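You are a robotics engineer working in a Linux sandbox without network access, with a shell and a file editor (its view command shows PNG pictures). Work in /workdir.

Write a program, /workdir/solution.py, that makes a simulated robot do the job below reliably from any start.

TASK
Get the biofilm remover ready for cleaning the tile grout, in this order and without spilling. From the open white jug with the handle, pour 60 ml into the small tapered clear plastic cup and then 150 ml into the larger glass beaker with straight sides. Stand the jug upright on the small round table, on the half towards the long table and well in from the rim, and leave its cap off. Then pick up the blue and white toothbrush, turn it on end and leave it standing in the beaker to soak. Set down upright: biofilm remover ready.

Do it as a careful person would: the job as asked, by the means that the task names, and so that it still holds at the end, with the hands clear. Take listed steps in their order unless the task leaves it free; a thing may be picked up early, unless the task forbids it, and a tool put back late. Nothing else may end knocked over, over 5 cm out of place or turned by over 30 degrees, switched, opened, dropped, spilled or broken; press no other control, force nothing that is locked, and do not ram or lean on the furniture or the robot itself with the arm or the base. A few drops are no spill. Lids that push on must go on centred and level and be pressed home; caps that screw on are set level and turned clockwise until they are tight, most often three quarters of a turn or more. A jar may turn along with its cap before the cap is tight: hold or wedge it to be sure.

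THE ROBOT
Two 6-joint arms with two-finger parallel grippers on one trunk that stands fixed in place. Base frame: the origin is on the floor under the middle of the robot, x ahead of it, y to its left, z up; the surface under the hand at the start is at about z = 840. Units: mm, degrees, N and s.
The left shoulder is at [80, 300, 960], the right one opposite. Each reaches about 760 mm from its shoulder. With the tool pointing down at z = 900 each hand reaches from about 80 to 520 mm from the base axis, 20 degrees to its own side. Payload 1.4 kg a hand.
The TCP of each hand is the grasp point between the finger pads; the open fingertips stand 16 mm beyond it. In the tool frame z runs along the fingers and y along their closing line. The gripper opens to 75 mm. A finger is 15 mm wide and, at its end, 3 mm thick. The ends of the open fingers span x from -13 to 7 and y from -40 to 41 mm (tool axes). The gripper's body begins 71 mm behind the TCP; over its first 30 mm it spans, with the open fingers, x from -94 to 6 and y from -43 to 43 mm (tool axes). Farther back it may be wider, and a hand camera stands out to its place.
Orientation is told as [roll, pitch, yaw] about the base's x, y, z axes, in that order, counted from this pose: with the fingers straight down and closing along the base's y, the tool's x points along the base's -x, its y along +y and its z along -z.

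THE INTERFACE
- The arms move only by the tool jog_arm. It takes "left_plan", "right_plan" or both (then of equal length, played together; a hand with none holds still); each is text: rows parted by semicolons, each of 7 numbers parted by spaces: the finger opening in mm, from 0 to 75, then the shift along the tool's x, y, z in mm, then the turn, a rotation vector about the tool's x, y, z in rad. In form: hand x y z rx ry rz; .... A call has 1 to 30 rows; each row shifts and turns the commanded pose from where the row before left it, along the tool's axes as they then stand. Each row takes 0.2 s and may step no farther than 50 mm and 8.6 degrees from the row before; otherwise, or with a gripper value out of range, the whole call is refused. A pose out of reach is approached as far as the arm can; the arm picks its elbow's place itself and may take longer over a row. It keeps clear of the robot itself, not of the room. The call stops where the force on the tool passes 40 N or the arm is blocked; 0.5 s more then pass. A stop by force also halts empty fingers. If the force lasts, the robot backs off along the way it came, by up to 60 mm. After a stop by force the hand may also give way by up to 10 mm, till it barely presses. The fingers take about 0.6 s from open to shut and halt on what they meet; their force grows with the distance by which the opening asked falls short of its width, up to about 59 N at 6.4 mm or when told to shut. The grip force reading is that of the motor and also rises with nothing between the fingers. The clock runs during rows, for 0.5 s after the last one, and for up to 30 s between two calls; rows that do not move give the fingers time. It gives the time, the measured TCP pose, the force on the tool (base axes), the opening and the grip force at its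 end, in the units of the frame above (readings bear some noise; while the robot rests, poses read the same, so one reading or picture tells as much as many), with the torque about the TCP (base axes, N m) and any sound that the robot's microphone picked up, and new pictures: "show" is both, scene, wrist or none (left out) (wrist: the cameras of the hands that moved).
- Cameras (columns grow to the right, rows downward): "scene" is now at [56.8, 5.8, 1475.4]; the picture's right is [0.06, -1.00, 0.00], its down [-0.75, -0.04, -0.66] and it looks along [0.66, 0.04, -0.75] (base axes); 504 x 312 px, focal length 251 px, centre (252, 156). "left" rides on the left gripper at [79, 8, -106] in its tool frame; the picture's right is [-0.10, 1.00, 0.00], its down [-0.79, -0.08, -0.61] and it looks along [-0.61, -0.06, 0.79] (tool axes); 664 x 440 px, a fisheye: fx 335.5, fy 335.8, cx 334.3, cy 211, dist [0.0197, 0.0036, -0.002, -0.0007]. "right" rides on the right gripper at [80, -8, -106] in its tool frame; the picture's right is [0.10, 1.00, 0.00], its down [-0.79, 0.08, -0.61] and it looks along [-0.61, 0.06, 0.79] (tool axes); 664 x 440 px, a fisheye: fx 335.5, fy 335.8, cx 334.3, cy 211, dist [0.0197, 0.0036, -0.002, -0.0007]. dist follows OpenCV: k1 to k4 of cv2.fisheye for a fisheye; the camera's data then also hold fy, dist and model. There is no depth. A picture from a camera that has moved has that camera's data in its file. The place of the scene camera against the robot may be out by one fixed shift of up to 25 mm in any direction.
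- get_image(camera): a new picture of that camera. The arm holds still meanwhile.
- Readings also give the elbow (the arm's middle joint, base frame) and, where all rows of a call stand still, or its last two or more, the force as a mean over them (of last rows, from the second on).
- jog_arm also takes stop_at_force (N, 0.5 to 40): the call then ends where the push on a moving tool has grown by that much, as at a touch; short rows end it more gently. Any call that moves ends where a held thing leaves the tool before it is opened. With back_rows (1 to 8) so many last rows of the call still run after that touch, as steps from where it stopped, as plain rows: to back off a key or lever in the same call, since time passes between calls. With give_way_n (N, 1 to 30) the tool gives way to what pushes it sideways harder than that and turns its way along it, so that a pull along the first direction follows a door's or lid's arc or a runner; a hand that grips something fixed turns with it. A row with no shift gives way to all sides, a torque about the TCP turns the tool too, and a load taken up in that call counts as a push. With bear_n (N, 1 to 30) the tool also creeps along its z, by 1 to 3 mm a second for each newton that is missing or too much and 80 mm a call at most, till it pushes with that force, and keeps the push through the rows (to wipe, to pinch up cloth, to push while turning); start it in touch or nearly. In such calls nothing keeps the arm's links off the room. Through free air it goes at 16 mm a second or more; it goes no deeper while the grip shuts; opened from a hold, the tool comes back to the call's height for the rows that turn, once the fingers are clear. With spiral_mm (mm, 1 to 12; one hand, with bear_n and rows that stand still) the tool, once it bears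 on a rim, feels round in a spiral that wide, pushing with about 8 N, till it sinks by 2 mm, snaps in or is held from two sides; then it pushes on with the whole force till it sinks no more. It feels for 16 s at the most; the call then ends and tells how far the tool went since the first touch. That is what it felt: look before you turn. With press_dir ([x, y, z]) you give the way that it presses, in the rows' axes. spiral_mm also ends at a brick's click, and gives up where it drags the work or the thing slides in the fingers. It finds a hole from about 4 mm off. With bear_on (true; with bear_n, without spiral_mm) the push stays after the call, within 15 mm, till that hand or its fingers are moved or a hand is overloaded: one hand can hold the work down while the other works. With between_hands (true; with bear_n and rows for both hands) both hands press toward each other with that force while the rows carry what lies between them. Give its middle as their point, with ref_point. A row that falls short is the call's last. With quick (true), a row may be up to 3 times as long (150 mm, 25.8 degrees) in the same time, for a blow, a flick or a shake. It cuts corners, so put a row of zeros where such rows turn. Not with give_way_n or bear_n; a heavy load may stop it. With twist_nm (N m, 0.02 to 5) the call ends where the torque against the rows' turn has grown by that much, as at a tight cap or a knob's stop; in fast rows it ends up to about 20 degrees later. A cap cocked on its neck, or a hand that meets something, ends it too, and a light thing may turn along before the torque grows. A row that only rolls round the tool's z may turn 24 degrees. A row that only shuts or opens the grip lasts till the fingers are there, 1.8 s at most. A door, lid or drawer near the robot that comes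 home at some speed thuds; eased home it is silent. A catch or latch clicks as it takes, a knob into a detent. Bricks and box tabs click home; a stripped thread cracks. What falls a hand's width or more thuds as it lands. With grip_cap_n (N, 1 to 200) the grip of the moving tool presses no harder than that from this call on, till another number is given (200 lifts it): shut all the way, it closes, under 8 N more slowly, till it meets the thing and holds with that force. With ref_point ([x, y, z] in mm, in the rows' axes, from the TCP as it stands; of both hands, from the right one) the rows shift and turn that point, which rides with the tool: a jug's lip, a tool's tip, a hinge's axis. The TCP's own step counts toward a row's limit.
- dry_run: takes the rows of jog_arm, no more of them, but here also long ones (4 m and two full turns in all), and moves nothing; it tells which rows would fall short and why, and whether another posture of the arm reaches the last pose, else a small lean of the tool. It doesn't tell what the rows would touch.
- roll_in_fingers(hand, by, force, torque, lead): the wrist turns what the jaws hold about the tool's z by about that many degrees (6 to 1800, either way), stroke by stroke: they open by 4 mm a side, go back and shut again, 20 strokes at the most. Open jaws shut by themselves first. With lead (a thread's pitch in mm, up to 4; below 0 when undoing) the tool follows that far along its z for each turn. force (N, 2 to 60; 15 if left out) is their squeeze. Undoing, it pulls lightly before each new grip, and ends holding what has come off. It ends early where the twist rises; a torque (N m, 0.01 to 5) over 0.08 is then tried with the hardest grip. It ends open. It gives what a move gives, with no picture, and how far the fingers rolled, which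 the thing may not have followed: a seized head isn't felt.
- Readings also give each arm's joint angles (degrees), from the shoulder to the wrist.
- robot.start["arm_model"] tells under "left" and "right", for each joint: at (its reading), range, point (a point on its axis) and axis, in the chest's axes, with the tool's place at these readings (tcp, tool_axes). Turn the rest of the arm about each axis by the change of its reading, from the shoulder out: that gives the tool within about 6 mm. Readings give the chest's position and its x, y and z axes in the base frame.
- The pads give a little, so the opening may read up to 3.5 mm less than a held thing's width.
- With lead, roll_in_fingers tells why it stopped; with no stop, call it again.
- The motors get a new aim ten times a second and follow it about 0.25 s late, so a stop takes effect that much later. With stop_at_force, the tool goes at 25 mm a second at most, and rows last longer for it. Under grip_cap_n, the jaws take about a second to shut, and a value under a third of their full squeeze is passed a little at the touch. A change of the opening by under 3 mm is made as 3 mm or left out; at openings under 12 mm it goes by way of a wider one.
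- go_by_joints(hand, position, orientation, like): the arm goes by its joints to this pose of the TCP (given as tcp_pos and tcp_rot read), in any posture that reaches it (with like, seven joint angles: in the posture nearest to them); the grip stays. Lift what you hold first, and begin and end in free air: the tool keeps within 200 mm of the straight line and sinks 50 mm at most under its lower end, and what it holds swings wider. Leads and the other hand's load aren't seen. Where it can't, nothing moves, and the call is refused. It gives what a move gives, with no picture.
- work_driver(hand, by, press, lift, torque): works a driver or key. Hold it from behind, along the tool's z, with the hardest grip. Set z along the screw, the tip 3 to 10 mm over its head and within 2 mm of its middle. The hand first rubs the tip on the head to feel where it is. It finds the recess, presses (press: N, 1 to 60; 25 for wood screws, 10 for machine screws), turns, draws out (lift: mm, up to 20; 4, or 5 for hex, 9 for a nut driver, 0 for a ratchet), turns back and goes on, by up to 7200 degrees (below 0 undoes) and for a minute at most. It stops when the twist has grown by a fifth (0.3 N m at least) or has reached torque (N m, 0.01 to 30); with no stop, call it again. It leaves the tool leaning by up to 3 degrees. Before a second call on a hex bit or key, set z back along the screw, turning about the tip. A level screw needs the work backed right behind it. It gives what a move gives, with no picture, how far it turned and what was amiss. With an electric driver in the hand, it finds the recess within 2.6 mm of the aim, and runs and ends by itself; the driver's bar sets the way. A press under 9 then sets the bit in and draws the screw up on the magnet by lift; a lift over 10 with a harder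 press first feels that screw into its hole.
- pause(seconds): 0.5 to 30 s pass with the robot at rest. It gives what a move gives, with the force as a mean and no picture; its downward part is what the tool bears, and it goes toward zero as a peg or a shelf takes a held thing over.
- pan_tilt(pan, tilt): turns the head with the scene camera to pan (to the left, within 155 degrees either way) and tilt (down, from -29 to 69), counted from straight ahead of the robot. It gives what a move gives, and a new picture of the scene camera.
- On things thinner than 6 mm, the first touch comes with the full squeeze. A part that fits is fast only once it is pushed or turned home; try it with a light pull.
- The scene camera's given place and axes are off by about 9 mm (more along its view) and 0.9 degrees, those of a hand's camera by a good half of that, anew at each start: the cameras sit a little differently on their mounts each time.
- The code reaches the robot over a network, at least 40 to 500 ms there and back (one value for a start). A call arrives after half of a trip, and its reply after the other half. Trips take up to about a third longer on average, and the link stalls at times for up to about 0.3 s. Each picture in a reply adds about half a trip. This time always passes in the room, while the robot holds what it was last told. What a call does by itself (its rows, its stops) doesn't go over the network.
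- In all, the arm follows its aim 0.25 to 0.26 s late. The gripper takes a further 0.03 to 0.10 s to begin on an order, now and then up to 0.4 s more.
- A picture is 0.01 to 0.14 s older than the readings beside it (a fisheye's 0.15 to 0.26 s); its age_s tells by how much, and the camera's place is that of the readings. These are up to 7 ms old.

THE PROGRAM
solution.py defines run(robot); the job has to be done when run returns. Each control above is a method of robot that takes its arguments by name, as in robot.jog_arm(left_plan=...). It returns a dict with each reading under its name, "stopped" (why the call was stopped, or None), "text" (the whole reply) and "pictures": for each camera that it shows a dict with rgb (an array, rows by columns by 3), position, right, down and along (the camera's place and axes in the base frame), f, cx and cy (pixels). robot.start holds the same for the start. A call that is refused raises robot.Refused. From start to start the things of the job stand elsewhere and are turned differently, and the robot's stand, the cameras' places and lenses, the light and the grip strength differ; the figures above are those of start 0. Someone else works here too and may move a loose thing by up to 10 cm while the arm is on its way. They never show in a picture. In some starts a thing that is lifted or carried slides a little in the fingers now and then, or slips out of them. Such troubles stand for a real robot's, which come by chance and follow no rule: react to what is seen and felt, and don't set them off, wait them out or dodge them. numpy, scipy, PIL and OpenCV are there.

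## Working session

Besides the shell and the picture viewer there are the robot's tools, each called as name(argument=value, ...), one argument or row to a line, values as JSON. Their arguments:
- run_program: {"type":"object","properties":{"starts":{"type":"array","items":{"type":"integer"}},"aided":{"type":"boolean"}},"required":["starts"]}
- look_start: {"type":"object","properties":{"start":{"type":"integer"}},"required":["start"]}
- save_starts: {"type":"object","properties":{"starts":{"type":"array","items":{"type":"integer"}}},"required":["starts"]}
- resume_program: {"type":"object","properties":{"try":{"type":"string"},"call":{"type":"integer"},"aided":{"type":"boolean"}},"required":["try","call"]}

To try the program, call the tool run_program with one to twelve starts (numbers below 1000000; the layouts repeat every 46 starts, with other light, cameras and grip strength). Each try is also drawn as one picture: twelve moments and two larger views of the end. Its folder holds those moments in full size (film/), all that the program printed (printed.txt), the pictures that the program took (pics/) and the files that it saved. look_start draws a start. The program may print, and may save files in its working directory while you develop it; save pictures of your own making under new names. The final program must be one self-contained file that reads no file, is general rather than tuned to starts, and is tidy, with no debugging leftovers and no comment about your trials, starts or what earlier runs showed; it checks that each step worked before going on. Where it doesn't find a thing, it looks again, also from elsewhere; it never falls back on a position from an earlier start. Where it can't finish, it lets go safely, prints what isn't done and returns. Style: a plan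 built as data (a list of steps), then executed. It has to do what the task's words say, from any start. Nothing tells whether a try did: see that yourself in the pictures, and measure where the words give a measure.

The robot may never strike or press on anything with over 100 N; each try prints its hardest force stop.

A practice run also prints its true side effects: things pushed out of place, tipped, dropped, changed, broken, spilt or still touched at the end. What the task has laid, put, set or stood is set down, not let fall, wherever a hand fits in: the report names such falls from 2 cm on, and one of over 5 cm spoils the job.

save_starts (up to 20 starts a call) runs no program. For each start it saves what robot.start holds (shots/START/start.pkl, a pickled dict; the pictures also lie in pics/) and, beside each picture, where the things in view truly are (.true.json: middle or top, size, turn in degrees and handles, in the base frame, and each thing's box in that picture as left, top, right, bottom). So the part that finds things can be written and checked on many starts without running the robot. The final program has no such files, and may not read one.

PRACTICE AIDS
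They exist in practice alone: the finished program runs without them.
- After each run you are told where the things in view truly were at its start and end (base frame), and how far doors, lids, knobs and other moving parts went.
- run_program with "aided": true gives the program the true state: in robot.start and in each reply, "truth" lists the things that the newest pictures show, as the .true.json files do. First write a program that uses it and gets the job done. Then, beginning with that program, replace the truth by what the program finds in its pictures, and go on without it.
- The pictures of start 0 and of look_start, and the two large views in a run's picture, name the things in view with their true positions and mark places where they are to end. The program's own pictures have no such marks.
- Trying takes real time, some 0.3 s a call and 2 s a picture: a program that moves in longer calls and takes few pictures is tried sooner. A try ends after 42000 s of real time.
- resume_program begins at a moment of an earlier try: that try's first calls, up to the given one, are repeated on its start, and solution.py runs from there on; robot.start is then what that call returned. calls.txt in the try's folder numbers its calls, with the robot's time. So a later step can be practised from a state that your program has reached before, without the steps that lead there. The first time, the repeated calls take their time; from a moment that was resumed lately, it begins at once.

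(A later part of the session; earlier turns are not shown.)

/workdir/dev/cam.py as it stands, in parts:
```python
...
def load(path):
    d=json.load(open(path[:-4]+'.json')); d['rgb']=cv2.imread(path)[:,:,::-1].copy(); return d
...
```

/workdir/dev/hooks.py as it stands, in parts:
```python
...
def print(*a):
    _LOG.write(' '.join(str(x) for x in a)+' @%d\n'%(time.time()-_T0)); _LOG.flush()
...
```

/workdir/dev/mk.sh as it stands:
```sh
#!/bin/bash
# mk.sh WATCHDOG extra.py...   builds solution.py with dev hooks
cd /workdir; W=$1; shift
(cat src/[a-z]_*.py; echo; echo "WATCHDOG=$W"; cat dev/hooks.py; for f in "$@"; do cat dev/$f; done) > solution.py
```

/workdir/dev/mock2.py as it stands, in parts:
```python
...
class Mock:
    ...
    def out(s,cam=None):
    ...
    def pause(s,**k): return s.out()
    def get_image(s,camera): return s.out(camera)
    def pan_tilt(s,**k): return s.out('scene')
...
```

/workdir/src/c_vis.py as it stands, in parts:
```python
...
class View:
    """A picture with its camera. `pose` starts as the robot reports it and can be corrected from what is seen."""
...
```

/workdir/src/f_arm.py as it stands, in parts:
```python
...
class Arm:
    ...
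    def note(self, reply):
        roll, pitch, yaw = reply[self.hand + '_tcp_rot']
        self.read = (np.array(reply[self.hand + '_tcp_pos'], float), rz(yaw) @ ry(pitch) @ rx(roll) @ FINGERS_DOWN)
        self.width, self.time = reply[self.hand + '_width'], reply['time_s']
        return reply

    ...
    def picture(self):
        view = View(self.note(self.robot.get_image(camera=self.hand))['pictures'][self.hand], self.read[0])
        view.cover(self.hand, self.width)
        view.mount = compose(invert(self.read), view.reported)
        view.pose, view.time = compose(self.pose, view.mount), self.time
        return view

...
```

```bash
cd /workdir; cat src/e_plan.py; tail -8 runs/021_start0/log.txt
```

```text
# ---------------------------------------------------------------- planning: free moves and looks

PARK = {'left': (np.array([300.0, 380.0, 1030.0]), aim(15, 80)),
        'right': (np.array([250.0, -520.0, 1030.0]), aim(-48, 80))}


def joint_line(hand, start, goal):
    """Poses, each a short step from the last, on the way along which all joints turn evenly."""
    first, last = joints(hand, start)[0], joints(hand, goal)[0]
    coarse = [chain(hand, q)[0] for q in np.linspace(first, last, 9)]
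    steps = max(max(np.linalg.norm(b[0] - a[0]) / 36, np.linalg.norm(turn_of(a[1].T @ b[1])) / 6.5)
                for a, b in zip(coarse, coarse[1:]))
    return [chain(hand, q)[0] for q in np.linspace(first, last, int(8 * steps) + 2)[1:]]


def plan_travel(hand, start, goal, posts, other, carried=np.zeros((0, 3))):
    """Poses of a way that keeps the arm and what it carries off the table, the posts and the other arm."""
    tree = cKDTree(other)

    def clearance(pose):
        cloud = np.vstack([arm_cloud(hand, pose), place(pose, carried)])
        return min(room(cloud, posts), cloud[:, 2].min() - TABLE,
                   tree.query(cloud, distance_upper_bound=60)[0].min() - 15)

    def drawn_in(pose, back, up):
        return shifted(pose, up * UP + back * towards(bearing(ARM_BASE[hand] - pose[0])))

    routes = [[]]
    for back, up in ((50, 50), (110, 30), (50, 140), (150, 110), (220, 60)):
        first, last = drawn_in(start, back, up), drawn_in(goal, back, up)
        routes += [[first], [last], [first, last]]
    routes += [route[:1] + [PARK[hand]] + route[1:] for route in routes if len(route) != 1]
    wanted, best = min(25.0, clearance(start) - 2, clearance(goal) - 2), (0.0, None)
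    for route in routes:
        if all(ease(hand, pose) > 3 for pose in route):
            stops = [start] + route + [goal]
            way = [pose for a, b in zip(stops, stops[1:]) for pose in joint_line(hand, a, b)]
            least = min(clearance(pose) for pose in way)
            if least >= wanted:
                return way
            best = max(best, (least, way), key=lambda one: one[0])
    if best[1] is None:
        raise Trouble('the %s arm has no clear way' % hand)
    return best[1]


def camera_at(hand, spot, azimuth, dip):
    """Tool pose that puts the hand's camera on a spot."""
    rot = aim(azimuth, dip)
    return spot - rot @ CAMERA_ON_TOOL[hand], rot


def plan_look(hand, target, azimuth, distance, slope, posts):
    """A pose whose camera sees a point from as near as may be to an azimuth, a distance and a slope."""
    options = [(abs(aside) + farther / 3 + 1.5 * abs(steeper) + 0.6 * abs(askew), aside, farther, steeper, askew)
               for aside in range(-60, 61, 10) for farther in range(0, 301, 25)
               for steeper in (-16, -8, 0, 8) for askew in (-20, 0, 20)]
    for _, aside, farther, steeper, askew in sorted(options):
        sight = aim(azimuth + aside, slope + steeper)[:, 2]
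        pose = camera_at(hand, target - (distance + farther) * sight, azimuth + aside + askew, slope + steeper + 21)
        if ease(hand, pose) > 12:
            cloud = arm_cloud(hand, pose)
            if min(room(cloud, posts), cloud[:, 2].min() - TABLE) > 40:
                return pose
    raise Trouble('the %s hand has no place to look from' % hand)


# ---------------------------------------------------------------- planning: taking the jug

def body_grip(depth):
    """The tool in the jug's frame, across the body from behind, so far ahead of the jug's back."""
    return np.array([depth - 63.5, 0.0, 110.0]), aim(0, 13)


def neck_grip(azimuth, dip):
    return NECK - 7 * UP - 3 * towards(azimuth), aim(azimuth, dip)


def can_take(jug, grip, posts, spare=12.0):
    """Whether the right hand can go in and out behind the jug, and lift it."""
    poses = [shifted(compose(jug, grip), -back * jug[1][:, 0]) for back in (0, 45, 90)]
    return (min(ease('right', pose) for pose in poses + [shifted(poses[0], 70 * UP)]) > spare
            and min(room(place(pose, HAND_CLOUD), posts) for pose in poses) > 10)


def plan_twist(jug, posts, table):
    """One stroke that turns the standing jug by its neck, its back towards the right arm: grip and jug poses."""
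    heading, found = heading_of(jug), []
    slides = [np.zeros(3)] + [far * towards(way) for far in (12, 24) for way in range(0, 360, 45)]

    def handy(pose):
        return (ease('right', pose) > 14 and ease('right', backed(pose, 50)) > 6
                and room(place(pose, HAND_CLOUD), posts) > 20)

    for sense in (-1, 1):
        need = max(25.0, (sense * (radial(jug[0]) - heading)) % 360 - 35)
        angles = np.arange(0, need + 4, 4)

        def swept(slide):
            return [(jug[0] + slide * min(1.0, angle / 50), rz(heading + sense * angle)) for angle in angles]

        def crowding(slide):
            feet = np.vstack([place(pose, JUG_FOOT) for pose in swept(slide)[2::2]])
            return 8 * max(0.0, 16 - min(room(feet, posts), inside(table, feet).min())) + np.linalg.norm(slide)

        slide = min(slides, key=crowding)
        way, crowded = swept(slide), crowding(slide)
        for dip in (38, 28):
            for azimuth in range(-170, 181, 10):
                grip, count = neck_grip(azimuth, dip), 0
                while count < len(way) and handy(compose(way[count], grip)):
                    count += 1
                if count > 4:
                    left = angles[-1] - angles[count - 1]
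                    beside_handle = max(0.0, 50 - abs(abs(azimuth) - 90)) * (0.3 if dip > 30 else 0.7)
                    found.append((left + 15 * (left > 15) + 0.3 * need + crowded + beside_handle + 5 * (dip < 30),
                                  grip, way[:count]))
    if not found:
        raise Trouble('the jug cannot be reached by its neck')
    return min(found, key=lambda one: one[0])[1:]


def plan_stand(grip, posts, table, brush):
    """Poses for the jug on the small table's half towards the long table, the best first.

    They keep away from the rim and from other things, and leave the hand room to take the toothbrush.
    """
    spots = place(table, block((-36, 170), (-150, 150), (0, 0), 12)[::2])
    others = [post for post in posts if post[3] > 30]
    grips = [g for g in UPENDING_GRIPS + MOVING_GRIPS if first_grip(brush, [g], others, 10) is not None][:6:5]
    hands = [place(compose(brush, g), hand_cloud(BRUSH_OPENING)) for g in grips]
    found = []
    for spot in spots[inside(table, spots) > 95]:
        ahead = place(invert(table), spot)[0]
        for heading in radial(spot) + np.arange(-70, 81, 10):
            jug = (spot, rz(heading))
            foot = place(jug, JUG_FOOT)
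            free, rim = room(foot, posts), inside(table, foot).min()
            if free > 10 and rim > 45:
                handy = max([room(hand, posts_of('jug', jug)) for hand in hands], default=30.0)
                found.append((0.15 * max(0, 32 - free) ** 2 + max(0, 15 - ahead) + max(0, -ahead) + max(0, 22 - handy)
                              + 0.3 * max(0, 95 - rim) + 0.1 * abs(heading - radial(spot)), jug))
    return (jug for _, jug in sorted(found, key=lambda one: one[0]) if can_take(jug, grip, posts))


# ---------------------------------------------------------------- planning: the pours

TILT_ALIGN, TILT_READY, TILT_MOST = 42.0, 57.0, 92.0


class Stance:
    """The jug by the place of its lip, its heading, the side that it tips to (from the spout) and its tilt."""

    def __init__(self, lip, heading, side, tilt):
        self.lip, self.heading, self.side, self.tilt = np.array(lip, float), heading, side, tilt

    def but(self, **changes):
        return Stance(**{**vars(self), **changes})

    def toward(self, other, share):
        return Stance(**{k: v + share * (getattr(other, k) - v) for k, v in vars(self).items()})

    def pose(self):
        rot = rz(self.heading + self.side) @ ry(self.tilt) @ rz(-self.side)
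        return self.lip - rot @ lip_on_jug(self.side), rot

    def raised(self, by):
        return self.but(lip=self.lip + by * UP)


def lip_on_jug(side):
    return NECK + NECK_RADIUS * towards(side)


def upright(jug, side):
    """The stance of an upright jug."""
    return Stance(place(jug, lip_on_jug(side)), heading_of(jug), side, 0.0)


def load_cloud(grip):
    return np.vstack([JUG_CLOUD, place(grip, HAND_CLOUD)])


def by_height(posts):
    """The posts that the jug is lifted over, and those that it has to go round."""
    return [post for post in posts if post[3] <= 150], [post for post in posts if post[3] > 150]


def pouring_stance(vessel, heading, side, tilt, cloud, posts, margin=18.0):
    """The lowest stance with the lip over a vessel (x, y, radius, height)."""
    lip = on_table(vessel, vessel[3] + 32) - 7 * towards(heading + side)
    stance = Stance(lip, heading, side, tilt)
    return stance.raised(max(0.0, margin - headroom(place(stance.pose(), cloud), by_height(posts)[0], 12, 10.0)))


def plan_pour(vessel, grip, posts):
    """Cost, heading and side of the pours that clear everything, the lowest and roomiest first."""
    cloud, tall = load_cloud(grip), by_height(posts)[1]
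    ahead, found = radial(on_table(vessel)), []
    for side in (90, 80, 70, -90, -80, -70):
        for heading in ahead + np.arange(-52, 53, 4):
            stances = [pouring_stance(vessel, heading, side, tilt, cloud, posts) for tilt in (TILT_READY, 72, 88)]
            spare = min(ease('right', compose(s.pose(), grip)) for s in stances)
            free = min(room(place(s.pose(), cloud), tall) for s in stances)
            if spare > 6 and free > 12:
                found.append((stances[1].lip[2] - TABLE + 0.5 * (90 - abs(side)) + 25 * (side < 0) + max(0, 35 - free)
                              + max(0, 20 - spare) + 0.2 * abs(heading - ahead), heading, side))
    return sorted(found)


def plan_carry(start, goal, grip, posts, margin=30.0):
    """Stances from one to another, lifted so that the whole way between them is clear; None if there is no way."""
    cloud, (low, tall) = load_cloud(grip), by_height(posts)
    legs = int(max(np.linalg.norm((goal.lip - start.lip)[:2]) / 90, abs(goal.heading - start.heading) / 25,
                   abs(goal.tilt - start.tilt) / 22)) + 1
    for detour in (0, 30, 60, 90, 120):
        fine = []
        for share in np.linspace(0, 1, 4 * legs + 1):
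            stance = start.toward(goal, share)
            stance = stance.but(lip=stance.lip - detour * math.sin(math.pi * share) * towards(radial(stance.lip)))
            fine.append(stance.raised(TABLE - place(stance.pose(), cloud)[:, 2].min()))
        lifts = [margin - headroom(place(s.pose(), cloud), low, 20, 10.0) for s in fine]
        way = [fine[k].raised(max(lifts[max(0, k - 4):k + 5])) for k in range(0, len(fine), 4)]
        between = [way[k // 4].toward(way[min(legs, k // 4 + 1)], k % 4 / 4) for k in range(1, len(fine))]
        if (min(room(place(s.pose(), cloud), tall) for s in between) > 10
                and min(ease('right', compose(s.pose(), grip)) for s in way) > 2):
            return way
    return None


def plan_watch(vessel, busy, posts, height):
    """A pose for the left hand from which it sees a vessel from the side, clear of the busy points."""
    tree = cKDTree(busy)
    others = [post for post in posts if post[3] > 40 and np.hypot(post[0] - vessel[0], post[1] - vessel[1]) > 1]
    options = []
    for azimuth in range(85, 200, 5):
        hidden = 0.0
        for x, y, radius, _ in others:
            along, across = (rz(-azimuth) @ [x - vessel[0], y - vessel[1], 0])[:2]
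            if 0 < along < 220:
                hidden = max(hidden, min(1.0, (radius + vessel[2] + 6 - abs(across)) / (2 * vessel[2])))
        for distance in range(220, 470, 20):
            for askew in (-24, 0, 24):
                options.append((distance + 260 * hidden + 0.5 * abs(askew), azimuth, distance, askew))
    for _, azimuth, distance, askew in sorted(options):
        pose = camera_at('left', on_table(vessel, height) + distance * towards(azimuth), azimuth + 180 + askew, 22)
        if ease('left', pose) > 10:
            cloud = arm_cloud('left', pose)
            if room(cloud, posts) > 25 and tree.query(cloud, distance_upper_bound=45)[0].min() > 40:
                return pose
    raise Trouble('the left hand has no place to watch from')


# ---------------------------------------------------------------- planning: the toothbrush

def brush_grip(along, azimuth, dip, lean=0.0):
    """The tool in the toothbrush's frame, on the blue grip, with the fingertips just on the table."""
    rot = rx(lean) @ aim(azimuth, dip)
    tips = np.array([[7.0, 0.0, 16.0], [-13.0, 0.0, 16.0]]) @ rot.T
    return np.array([along, 0.0, 0.0]) - tips[np.argmin(tips[:, 2])], rot


# With the first grips the hand can stand the brush head down; with the others it can only move it on the table.
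UPENDING_GRIPS = [brush_grip(-42, 180, dip, lean) for lean in (0, 7, -7, 13, -13) for dip in (98, 91)]
MOVING_GRIPS = [brush_grip(along, azimuth, dip) for dip in (62, 55, 48, 41, 34) for along in (-28, -10)
                for azimuth in (180, 0)]


def first_grip(brush, grips, posts, spare):
    """The first of the grips with which the right hand can come down on the toothbrush and lift it."""
    for grip in grips:
        pose = compose(brush, grip)
        if (ease('right', pose) > spare and ease('right', shifted(pose, 45 * UP)) > spare / 2
                and room(place(pose, hand_cloud(BRUSH_OPENING)), posts) > 8):
            return grip
    return None


def plan_relay(grip, posts, table):
    """A place to lay the held toothbrush from which it can be taken with an upending grip."""
    spots = place(table, block((-340, 200), (-240, 240), (0, 0), 20)[::2])
    spots = spots[(inside(table, spots) > 30) & (np.linalg.norm((spots - ARM_BASE['right'])[:, :2], axis=1) < 580)]
    found = []
    for spot in spots:
        for heading in range(0, 360, 15):
            brush = (spot, rz(heading))
            cloud = place(brush, BRUSH_CLOUD)
            free = min(room(cloud, posts), inside(table, cloud).min())
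            if free > 25 and first_grip(brush, [grip], posts, 16) is not None:
                for rank, second in enumerate(UPENDING_GRIPS[::2]):
                    if first_grip(brush, [second], posts, 16) is not None:
                        spare = min(ease('right', compose(brush, g)) for g in (grip, second))
                        found.append((5 * rank + max(0, 40 - spare) + 0.5 * max(0, 55 - free), brush))
                        break
    if not found:
        raise Trouble('there is no place to lay the toothbrush for a new grip')
    return min(found, key=lambda one: one[0])[1]


def head_down(tip, azimuth, lean):
    """The toothbrush's pose with the tip of its head at a point, its handle leaning along an azimuth."""
    rot = rz(azimuth) @ ry(90 + lean) @ rx(180)
    return tip - rot @ [95.0, 0.0, 4.0], rot


def plan_dip(beaker, grip, posts):
    """The azimuth from which the hand has most room to lower the toothbrush into the beaker."""
    found = []
    for azimuth in radial(beaker) + np.arange(-50, 51, 5):
        poses = [compose(head_down(beaker + high * UP, azimuth, lean), grip)
                 for high, lean in ((120, 0), (50, 0), (0, 0), (0, 10))]
        poses.append(shifted(poses[-1], -70 * towards(azimuth)))
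        spare = min(ease('right', pose) for pose in poses)
        free = min(room(place(pose, hand_cloud(BRUSH_OPENING)), posts) for pose in poses)
        found.append((min(spare, 25) + min(free, 35) - 100 * (min(spare, free) < 4), azimuth))
    value, azimuth = max(found)
    if value < 0:
        raise Trouble('the hand cannot reach over the beaker')
    return azimuth
    s.robot.get_image(camera='scene')
    ~~~~~~~~~~~~~~~~~^^^^^^^^^^^^^^^^
  File "solution.py", line 1455, in call
    print('%3d t=%.1f %s %s'%(s.n,r['time_s'],name,h),'/'.join(st[-3:]),r[h+'_tcp_pos'],'w',r[h+'_width'],'F',r[h+'_force'],('STOPPED '+str(r['stopped'])) if r.get('stopped') else '')
                                  ~^^^^^^^^^^
KeyError: 'time_s'
 @12
## END @12
```

```bash
cd /workdir; python3 - <<'E'
import pickle
r=pickle.load(open('runs/021_start0/rec.pkl','rb'))
print({k:(v if k!='truth' else '...') for k,v in r[-1].items()})
print({k:(v if k!='truth' else '...') for k,v in r[-2].items()})
s=pickle.load(open('shots/0/start.pkl','rb'))
print({k:(v if k!='rgb' else v.shape) for k,v in s['pictures']['left'].items()})
E
cat runs/021_start0/log.txt | head; ls runs/021_start0 runs/021_start0/pics; cat runs/021_start0/calls.txt | cut -c1-200
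```

```text
{'stopped': None, 'taken': '', 'truth': '...', 'n': 6, 'call': 'get_image', 'args': {'camera': 'scene'}, 'stack': ['_run_module_as_main', '_run_code', 'survey', 'first_look'], 'real': 12.41721248626709, 'places': {}, 'table': None, 'error': {'left': (array([0., 0., 0.]), array([[1., 0., 0.],
       [0., 1., 0.],
       [0., 0., 1.]])), 'right': (array([0., 0., 0.]), array([[1., 0., 0.],
       [0., 1., 0.],
       [0., 0., 1.]]))}, 'grip': None, 'brush_grip': None}
{'stopped': None, 'time_s': 7.0, 'left_tcp_pos': [300.2, 379.7, 1028.8], 'left_tcp_rot': [0.2, -9.5, 15.2], 'left_force': [2.7, 0.6, 2.1], 'left_moment': [0.0, 0.05, 0.02], 'left_width': 75.0, 'left_finger_force': 0.2, 'left_joint angles': [-18.0, -2.4, 0.0, 94.8, 78.0, 89.8, -2.8], 'left_elbow': [69.0, 302.9, 1223.9], 'right_tcp_pos': [250.3, -520.0, 1028.3], 'right_tcp_rot': [-0.3, -9.6, -48.1], 'right_force': [2.0, -1.9, 1.2], 'right_moment': [0.02, 0.04, -0.09], 'right_width': 75.0, 'right_finger_force': 0.0, 'right_joint angles': [-48.9, 5.9, 0.0, 86.5, 78.1, 90.2, -0.8], 'right_elbow': [90.9, -335.0, 1222.9], 'chest position': [0.0, -0.1, 960.1], 'chest axes': [[1.0, 0.0, 0.0], [0.0, 1.0, 0.0], [0.0, 0.0, 1.0]], 'head pan, tilt': [-12.0, 42.0], 'truth': '...', 'n': 5, 'call': 'pan_tilt', 'args': {'pan': -12, 'tilt': 42}, 'stack': ['_run_module_as_main', '_run_code', 'survey'], 'real': 11.887378215789795, 'places': {}, 'table': None, 'error': {'left': (array([0., 0., 0.]), array([[1., 0., 0.],
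       [0., 1., 0.],
       [0., 0., 1.]])), 'right': (array([0., 0., 0.]), array([[1., 0., 0.],
       [0., 1., 0.],
       [0., 0., 1.]]))}, 'grip': None, 'brush_grip': None}
{'position': array([316.1, 309.2, 996.2]), 'right': array([ 0.0971,  0.9952, -0.0104]), 'down': array([ 0.7951, -0.0712,  0.6021]), 'along': array([ 0.5985, -0.0668, -0.7983]), 'f': 335.5, 'cx': 334.3, 'cy': 211.0, 'fy': 335.8, 'dist': array([ 0.0197,  0.0036, -0.002 , -0.0007]), 'model': 'fisheye', 'age_s': 0.233, 'rgb': (440, 664, 3)}
## look over the table @0
  1 t=1.2 jog_arm left survey/follow/play [343.9, 299.7, 1014.0] w 75.0 F [3.1, 1.1, -0.9]  @2
  2 t=2.4 jog_arm left travel/follow/play [300.5, 379.7, 1029.0] w 75.0 F [3.0, 1.6, 3.9]  @4
  3 t=3.5 jog_arm right survey/follow/play [347.3, -300.5, 1009.2] w 75.0 F [-2.6, -0.6, -3.2]  @6
  4 t=5.7 jog_arm right travel/follow/play [250.5, -519.9, 1028.3] w 75.0 F [1.2, -0.9, 1.8]  @9
  5 t=7.0 pan_tilt right _run_module_as_main/_run_code/survey [250.3, -520.0, 1028.3] w 75.0 F [2.0, -1.9, 1.2]  @11
## EXC Traceback (most recent call last):
  File "solution.py", line 1482, in run
    try: _run(spy)
         ~~~~^^^^^
runs/021_start0:
calls.txt
film
film.png
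log.txt
pics
printed.txt
rec.pkl
solution.py

runs/021_start0/pics:
000_left.json
000_left.png
000_right.json
000_right.png
000_scene.json
000_scene.png
006_scene.json
006_scene.png
007_scene.json
007_scene.png
1 1.2 s jog_arm
2 2.4 s jog_arm
3 3.5 s jog_arm
4 5.7 s jog_arm
5 7.0 s pan_tilt
6 7.1 s get_image
```

```bash
cd /workdir; python3 - <<'E'
import re
p='src/f_arm.py'; s=open(p).read()
s=s.replace("View(self.note(self.robot.get_image(camera=self.hand))['pictures'][self.hand], self.read[0])","View(self.robot.get_image(camera=self.hand)['pictures'][self.hand], self.read[0])")
open(p,'w').write(s)
p='dev/hooks.py'; s=open(p).read()
s=s.replace("""            print('%3d t=%.1f %s %s'%(s.n,r['time_s'],name,h)""","""            if 'time_s' not in r: print('%3d %s %s'%(s.n,name,k),'/'.join(st[-4:])); return r
            print('%3d t=%.1f %s %s'%(s.n,r['time_s'],name,h)""")
open(p,'w').write(s)
p='dev/mock2.py'; s=open(p).read()
s=s.replace("def get_image(s,camera): return s.out(camera)","def get_image(s,camera): return {k:v for k,v in s.out(camera).items() if k in('stopped','truth','pictures')}")
open(p,'w').write(s)
E
dev/mk.sh 1200 aid1.py; timeout 300 python3 dev/mock2.py 0 8
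```

```text
0 OK 112 t=112.0 ## END @5
8 OK 122 t=122.0 ## END @6
```

run_program(
  starts=[0,5,8,12,31,33],
  aided=true,
)

```text
start 0: the program ran to its end; ended at 60 s after 42 calls; force stops 0; side effects: none; picture: runs/022_start0/film.png
truly, at the start (base frame, mm): biofilm remover jug middle [578.0, -127.0, 938.0], turned -16.0 degrees; dosing cup middle [705.0, -16.0, 874.0], turned 128.0 degrees; lab beaker middle [621.0, 32.0, 887.0], turned 135.0 degrees; round table end top [730.0, -158.0, 840.0], turned 135.0 degrees; toothbrush middle [516.0, -49.0, 848.0], turned -135.0 degrees; jug cap middle [594.0, -297.0, 851.0], turned 135.0 degrees; stirring rod middle [665.0, 396.0, 843.0], turned 143.0 degrees; measuring jug middle [403.0, 615.0, 912.0], turned 155.0 degrees; pail handle middle [756.0, -271.0, 912.0], turned to -0.0 degrees (shut 0.0, open 251.0); meter hood middle [625.0, 639.0, 904.0], turned to -0.0 degrees (shut 0.0, open 105.0); tablet pail middle [823.0, -204.0, 930.0], turned 135.0 degrees
truly, at the end (base frame, mm): biofilm remover jug middle [632.0, -156.0, 938.0], turned -167.0 degrees; dosing cup middle [705.0, -16.0, 874.0], turned 128.0 degrees; lab beaker middle [621.0, 32.0, 887.0], turned 135.0 degrees; round table end top [730.0, -158.0, 840.0], turned 135.0 degrees; toothbrush middle [516.0, -49.0, 848.0], turned -135.0 degrees; pail lid middle [823.0, -204.0, 1015.0], turned 135.0 degrees; tablet pail middle [823.0, -204.0, 930.0], turned 135.0 degrees; tile sample middle [884.0, 247.0, 849.0], turned 137.0 degrees; pail handle middle [756.0, -271.0, 912.0], turned to -0.0 degrees (shut 0.0, open 251.0); stirring rod middle [665.0, 396.0, 843.0], turned 143.0 degrees; concrete sample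 middle [1039.0, 92.0, 852.0], turned 133.0 degrees; sample cell middle [898.0, 482.0, 872.0], turned 135.0 degrees; sample cell middle [933.0, 464.0, 872.0], turned 135.0 degrees; grout brush middle [1049.0, 345.0, 848.0], turned 135.0 degrees; sample cell middle [969.0, 445.0, 872.0], turned 135.0 degrees
truly, parts that move: pail handle turns from 0 (shut) to 251 (open) degrees: -0 at the start, -0 to -0 on the way, -0 at the end; meter hood turns from 0 (shut) to 105 (open) degrees: -0 at the start, -0 to -0 on the way, -0 at the end

start 5: the program ran to its end; ended at 42 s after 27 calls; force stops 0; side effects: none; picture: runs/022_start5/film.png
truly, at the start (base frame, mm): biofilm remover jug middle [585.0, -158.0, 938.0], turned -150.0 degrees; dosing cup middle [699.0, -42.0, 874.0], turned -171.0 degrees; lab beaker middle [621.0, 32.0, 887.0], turned 135.0 degrees; round table end top [730.0, -158.0, 840.0], turned 135.0 degrees; toothbrush middle [504.0, -101.0, 848.0], turned -136.0 degrees; jug cap middle [594.0, -297.0, 851.0], turned 135.0 degrees; stirring rod middle [665.0, 396.0, 843.0], turned 143.0 degrees; measuring jug middle [403.0, 615.0, 912.0], turned 155.0 degrees; pail handle middle [756.0, -271.0, 912.0], turned to -0.0 degrees (shut 0.0, open 251.0); meter hood middle [625.0, 639.0, 904.0], turned to -0.0 degrees (shut 0.0, open 105.0); tablet pail middle [823.0, -204.0, 930.0], turned 135.0 degrees
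truly, at the end (base frame, mm): biofilm remover jug middle [575.0, -159.0, 938.0], turned -149.0 degrees; dosing cup middle [699.0, -42.0, 874.0], turned -171.0 degrees; lab beaker middle [621.0, 32.0, 887.0], turned 135.0 degrees; round table end top [730.0, -158.0, 840.0], turned 135.0 degrees; toothbrush middle [504.0, -101.0, 848.0], turned -136.0 degrees; pail lid middle [823.0, -204.0, 1015.0], turned 135.0 degrees; pail handle middle [756.0, -271.0, 912.0], turned to -0.0 degrees (shut 0.0, open 251.0); jug cap middle [594.0, -297.0, 851.0], turned 135.0 degrees; measuring jug middle [403.0, 615.0, 912.0], turned 155.0 degrees; tablet pail middle [823.0, -204.0, 930.0], turned 135.0 degrees; stirring rod middle [665.0, 396.0, 843.0], turned 143.0 degrees; meter hood middle [625.0, 639.0, 904.0], turned to -0.0 degrees (shut 0.0, open 105.0)
truly, parts that move: pail handle turns from 0 (shut) to 251 (open) degrees: -0 at the start, -0 to -0 on the way, -0 at the end; meter hood turns from 0 (shut) to 105 (open) degrees: -0 at the start, -0 to -0 on the way, -0 at the end

start 8: the program ran to its end; ended at 84 s after 63 calls; force stops 0; side effects: jug is still touched; picture: runs/022_start8/film.png
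truly, at the start (base frame, mm): biofilm remover jug middle [643.0, -199.0, 938.0], turned 50.0 degrees; dosing cup middle [773.0, -88.0, 874.0], turned -43.0 degrees; lab beaker middle [621.0, -39.0, 887.0], turned 135.0 degrees; toothbrush middle [524.0, -145.0, 848.0], turned 40.0 degrees; jug cap middle [594.0, -368.0, 851.0], turned 135.0 degrees; measuring jug middle [403.0, 544.0, 912.0], turned 155.0 degrees; stirring rod middle [665.0, 325.0, 843.0], turned 143.0 degrees; meter hood middle [625.0, 568.0, 904.0], turned to -0.0 degrees (shut 0.0, open 105.0); pail handle middle [756.0, -342.0, 912.0], turned to -0.0 degrees (shut 0.0, open 251.0); turbidity meter middle [658.0, 601.0, 858.0], turned 135.0 degrees; tablet pail middle [823.0, -275.0, 930.0], turned 135.0 degrees; pail lid middle [823.0, -275.0, 1015.0], turned 135.0 degrees
truly, at the end (base frame, mm): biofilm remover jug middle [677.0, -83.0, 1079.0], turned 163.0 degrees; dosing cup middle [773.0, -88.0, 874.0], turned -43.0 degrees; lab beaker middle [591.0, -58.0, 887.0], turned 131.0 degrees; round table end top [730.0, -228.0, 840.0], turned 135.0 degrees; toothbrush middle [508.0, -162.0, 848.0], turned 39.0 degrees; stirring rod middle [665.0, 325.0, 843.0], turned 143.0 degrees; pail lid middle [823.0, -275.0, 1015.0], turned 135.0 degrees; tile sample middle [884.0, 177.0, 849.0], turned 137.0 degrees; tablet pail middle [823.0, -275.0, 930.0], turned 135.0 degrees; pail handle middle [756.0, -342.0, 912.0], turned to -0.0 degrees (shut 0.0, open 251.0); sample cell middle [898.0, 412.0, 872.0], turned 135.0 degrees; sample cell middle [933.0, 393.0, 872.0], turned 135.0 degrees; sample cell middle [969.0, 375.0, 872.0], turned 135.0 degrees; meter hood middle [625.0, 568.0, 904.0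], turned to -0.0 degrees (shut 0.0, open 105.0); concrete sample middle [1039.0, 21.0, 852.0], turned 133.0 degrees; grout brush middle [1049.0, 274.0, 848.0], turned 135.0 degrees
truly, parts that move: meter hood turns from 0 (shut) to 105 (open) degrees: -0 at the start, -0 to -0 on the way, -0 at the end; pail handle turns from 0 (shut) to 251 (open) degrees: -0 at the start, -0 to -0 on the way, -0 at the end

start 12: the program ran to its end; ended at 148 s after 111 calls; force stops 0; side effects: none; picture: runs/022_start12/film.png
truly, at the start (base frame, mm): biofilm remover jug middle [541.0, -128.0, 938.0], turned -147.0 degrees; dosing cup middle [704.0, -86.0, 874.0], turned 167.0 degrees; lab beaker middle [621.0, 32.0, 887.0], turned 135.0 degrees; round table end top [730.0, -158.0, 840.0], turned 135.0 degrees; toothbrush middle [516.0, -49.0, 848.0], turned -135.0 degrees; jug cap middle [594.0, -297.0, 851.0], turned 135.0 degrees; stirring rod middle [665.0, 396.0, 843.0], turned 143.0 degrees; measuring jug middle [403.0, 615.0, 912.0], turned 155.0 degrees; pail handle middle [756.0, -271.0, 912.0], turned to -0.0 degrees (shut 0.0, open 251.0); meter hood middle [625.0, 639.0, 904.0], turned to -0.0 degrees (shut 0.0, open 105.0); tablet pail middle [823.0, -204.0, 930.0], turned 135.0 degrees
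truly, at the end (base frame, mm): biofilm remover jug middle [636.0, -135.0, 938.0], turned 135.0 degrees; dosing cup middle [704.0, -86.0, 874.0], turned 167.0 degrees; lab beaker middle [621.0, 32.0, 887.0], turned 135.0 degrees; round table end top [730.0, -158.0, 840.0], turned 135.0 degrees; toothbrush middle [598.0, 20.0, 927.0], turned 34.0 degrees; stirring rod middle [665.0, 396.0, 843.0], turned 143.0 degrees; jug cap middle [594.0, -297.0, 851.0], turned 135.0 degrees; meter hood middle [625.0, 639.0, 904.0], turned to -0.0 degrees (shut 0.0, open 105.0)
truly, parts that move: pail handle turns from 0 (shut) to 251 (open) degrees: -0 at the start, -0 to -0 on the way, -0 at the end; meter hood turns from 0 (shut) to 105 (open) degrees: -0 at the start, -0 to -0 on the way, -0 at the end

start 31: the program ran to its end; ended at 201 s after 121 calls; force stops 0; side effects: none; picture: runs/022_start31/film.png
truly, at the start (base frame, mm): biofilm remover jug middle [521.0, -136.0, 938.0], turned 57.0 degrees; dosing cup middle [651.0, -66.0, 874.0], turned 160.0 degrees; lab beaker middle [621.0, 32.0, 887.0], turned 135.0 degrees; toothbrush middle [516.0, -49.0, 848.0], turned -135.0 degrees; jug cap middle [594.0, -297.0, 851.0], turned 135.0 degrees; stirring rod middle [665.0, 396.0, 843.0], turned 143.0 degrees; measuring jug middle [403.0, 615.0, 912.0], turned 155.0 degrees; pail handle middle [756.0, -271.0, 912.0], turned to -0.0 degrees (shut 0.0, open 251.0); meter hood middle [625.0, 639.0, 904.0], turned to -0.0 degrees (shut 0.0, open 105.0); tablet pail middle [823.0, -204.0, 930.0], turned 135.0 degrees
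truly, at the end (base frame, mm): biofilm remover jug middle [643.0, -149.0, 938.0], turned 164.0 degrees; dosing cup middle [651.0, -66.0, 874.0], turned 160.0 degrees; lab beaker middle [621.0, 32.0, 887.0], turned 136.0 degrees; round table end top [730.0, -158.0, 840.0], turned 135.0 degrees; toothbrush middle [633.0, 48.0, 931.0], turned -131.0 degrees; stirring rod middle [665.0, 396.0, 843.0], turned 143.0 degrees; jug cap middle [594.0, -297.0, 851.0], turned 135.0 degrees; meter hood middle [625.0, 639.0, 904.0], turned to -0.0 degrees (shut 0.0, open 105.0)
truly, parts that move: pail handle turns from 0 (shut) to 251 (open) degrees: -0 at the start, -0 to -0 on the way, -0 at the end; meter hood turns from 0 (shut) to 105 (open) degrees: -0 at the start, -0 to -0 on the way, -0 at the end

start 33: the program ran to its end; ended at 57 s after 39 calls; force stops 0; side effects: jug is still touched; picture: runs/022_start33/film.png
truly, at the start (base frame, mm): biofilm remover jug middle [619.0, -135.0, 938.0], turned -88.0 degrees; dosing cup middle [758.0, -24.0, 874.0], turned -51.0 degrees; lab beaker middle [621.0, 32.0, 887.0], turned 135.0 degrees; round table end top [730.0, -158.0, 840.0], turned 135.0 degrees; toothbrush middle [516.0, -49.0, 848.0], turned -135.0 degrees; jug cap middle [594.0, -297.0, 851.0], turned 135.0 degrees; stirring rod middle [665.0, 396.0, 843.0], turned 143.0 degrees; measuring jug middle [403.0, 615.0, 912.0], turned 155.0 degrees; pail handle middle [756.0, -271.0, 912.0], turned to -0.0 degrees (shut 0.0, open 251.0); meter hood middle [625.0, 639.0, 904.0], turned to -0.0 degrees (shut 0.0, open 105.0); tablet pail middle [823.0, -204.0, 930.0], turned 135.0 degrees
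truly, at the end (base frame, mm): biofilm remover jug middle [642.0, -37.0, 1061.0], turned -153.0 degrees; dosing cup middle [758.0, -24.0, 874.0], turned -51.0 degrees; lab beaker middle [621.0, 32.0, 887.0], turned 135.0 degrees; round table end top [730.0, -158.0, 840.0], turned 135.0 degrees; toothbrush middle [516.0, -49.0, 848.0], turned -135.0 degrees; stirring rod middle [665.0, 396.0, 843.0], turned 143.0 degrees; pail lid middle [823.0, -204.0, 1015.0], turned 135.0 degrees; tablet pail middle [823.0, -204.0, 930.0], turned 135.0 degrees; pail handle middle [756.0, -271.0, 912.0], turned to -0.0 degrees (shut 0.0, open 251.0); tile sample middle [884.0, 247.0, 849.0], turned 137.0 degrees; jug cap middle [594.0, -297.0, 851.0], turned 135.0 degrees; sample cell middle [898.0, 482.0, 872.0], turned 135.0 degrees; meter hood middle [625.0, 639.0, 904.0], turned to -0.0 degrees (shut 0.0, open 105.0); measuring jug middle [403.0, 615.0, 912.0], turned 155.0 degrees; sample cell middle [933.0, 464.0, 872.0], turned 135.0 degrees
truly, parts that move: pail handle turns from 0 (shut) to 251 (open) degrees: -0 at the start, -0 to -0 on the way, -0 at the end; meter hood turns from 0 (shut) to 105 (open) degrees: -0 at the start, -0 to -0 on the way, -0 at the end
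```

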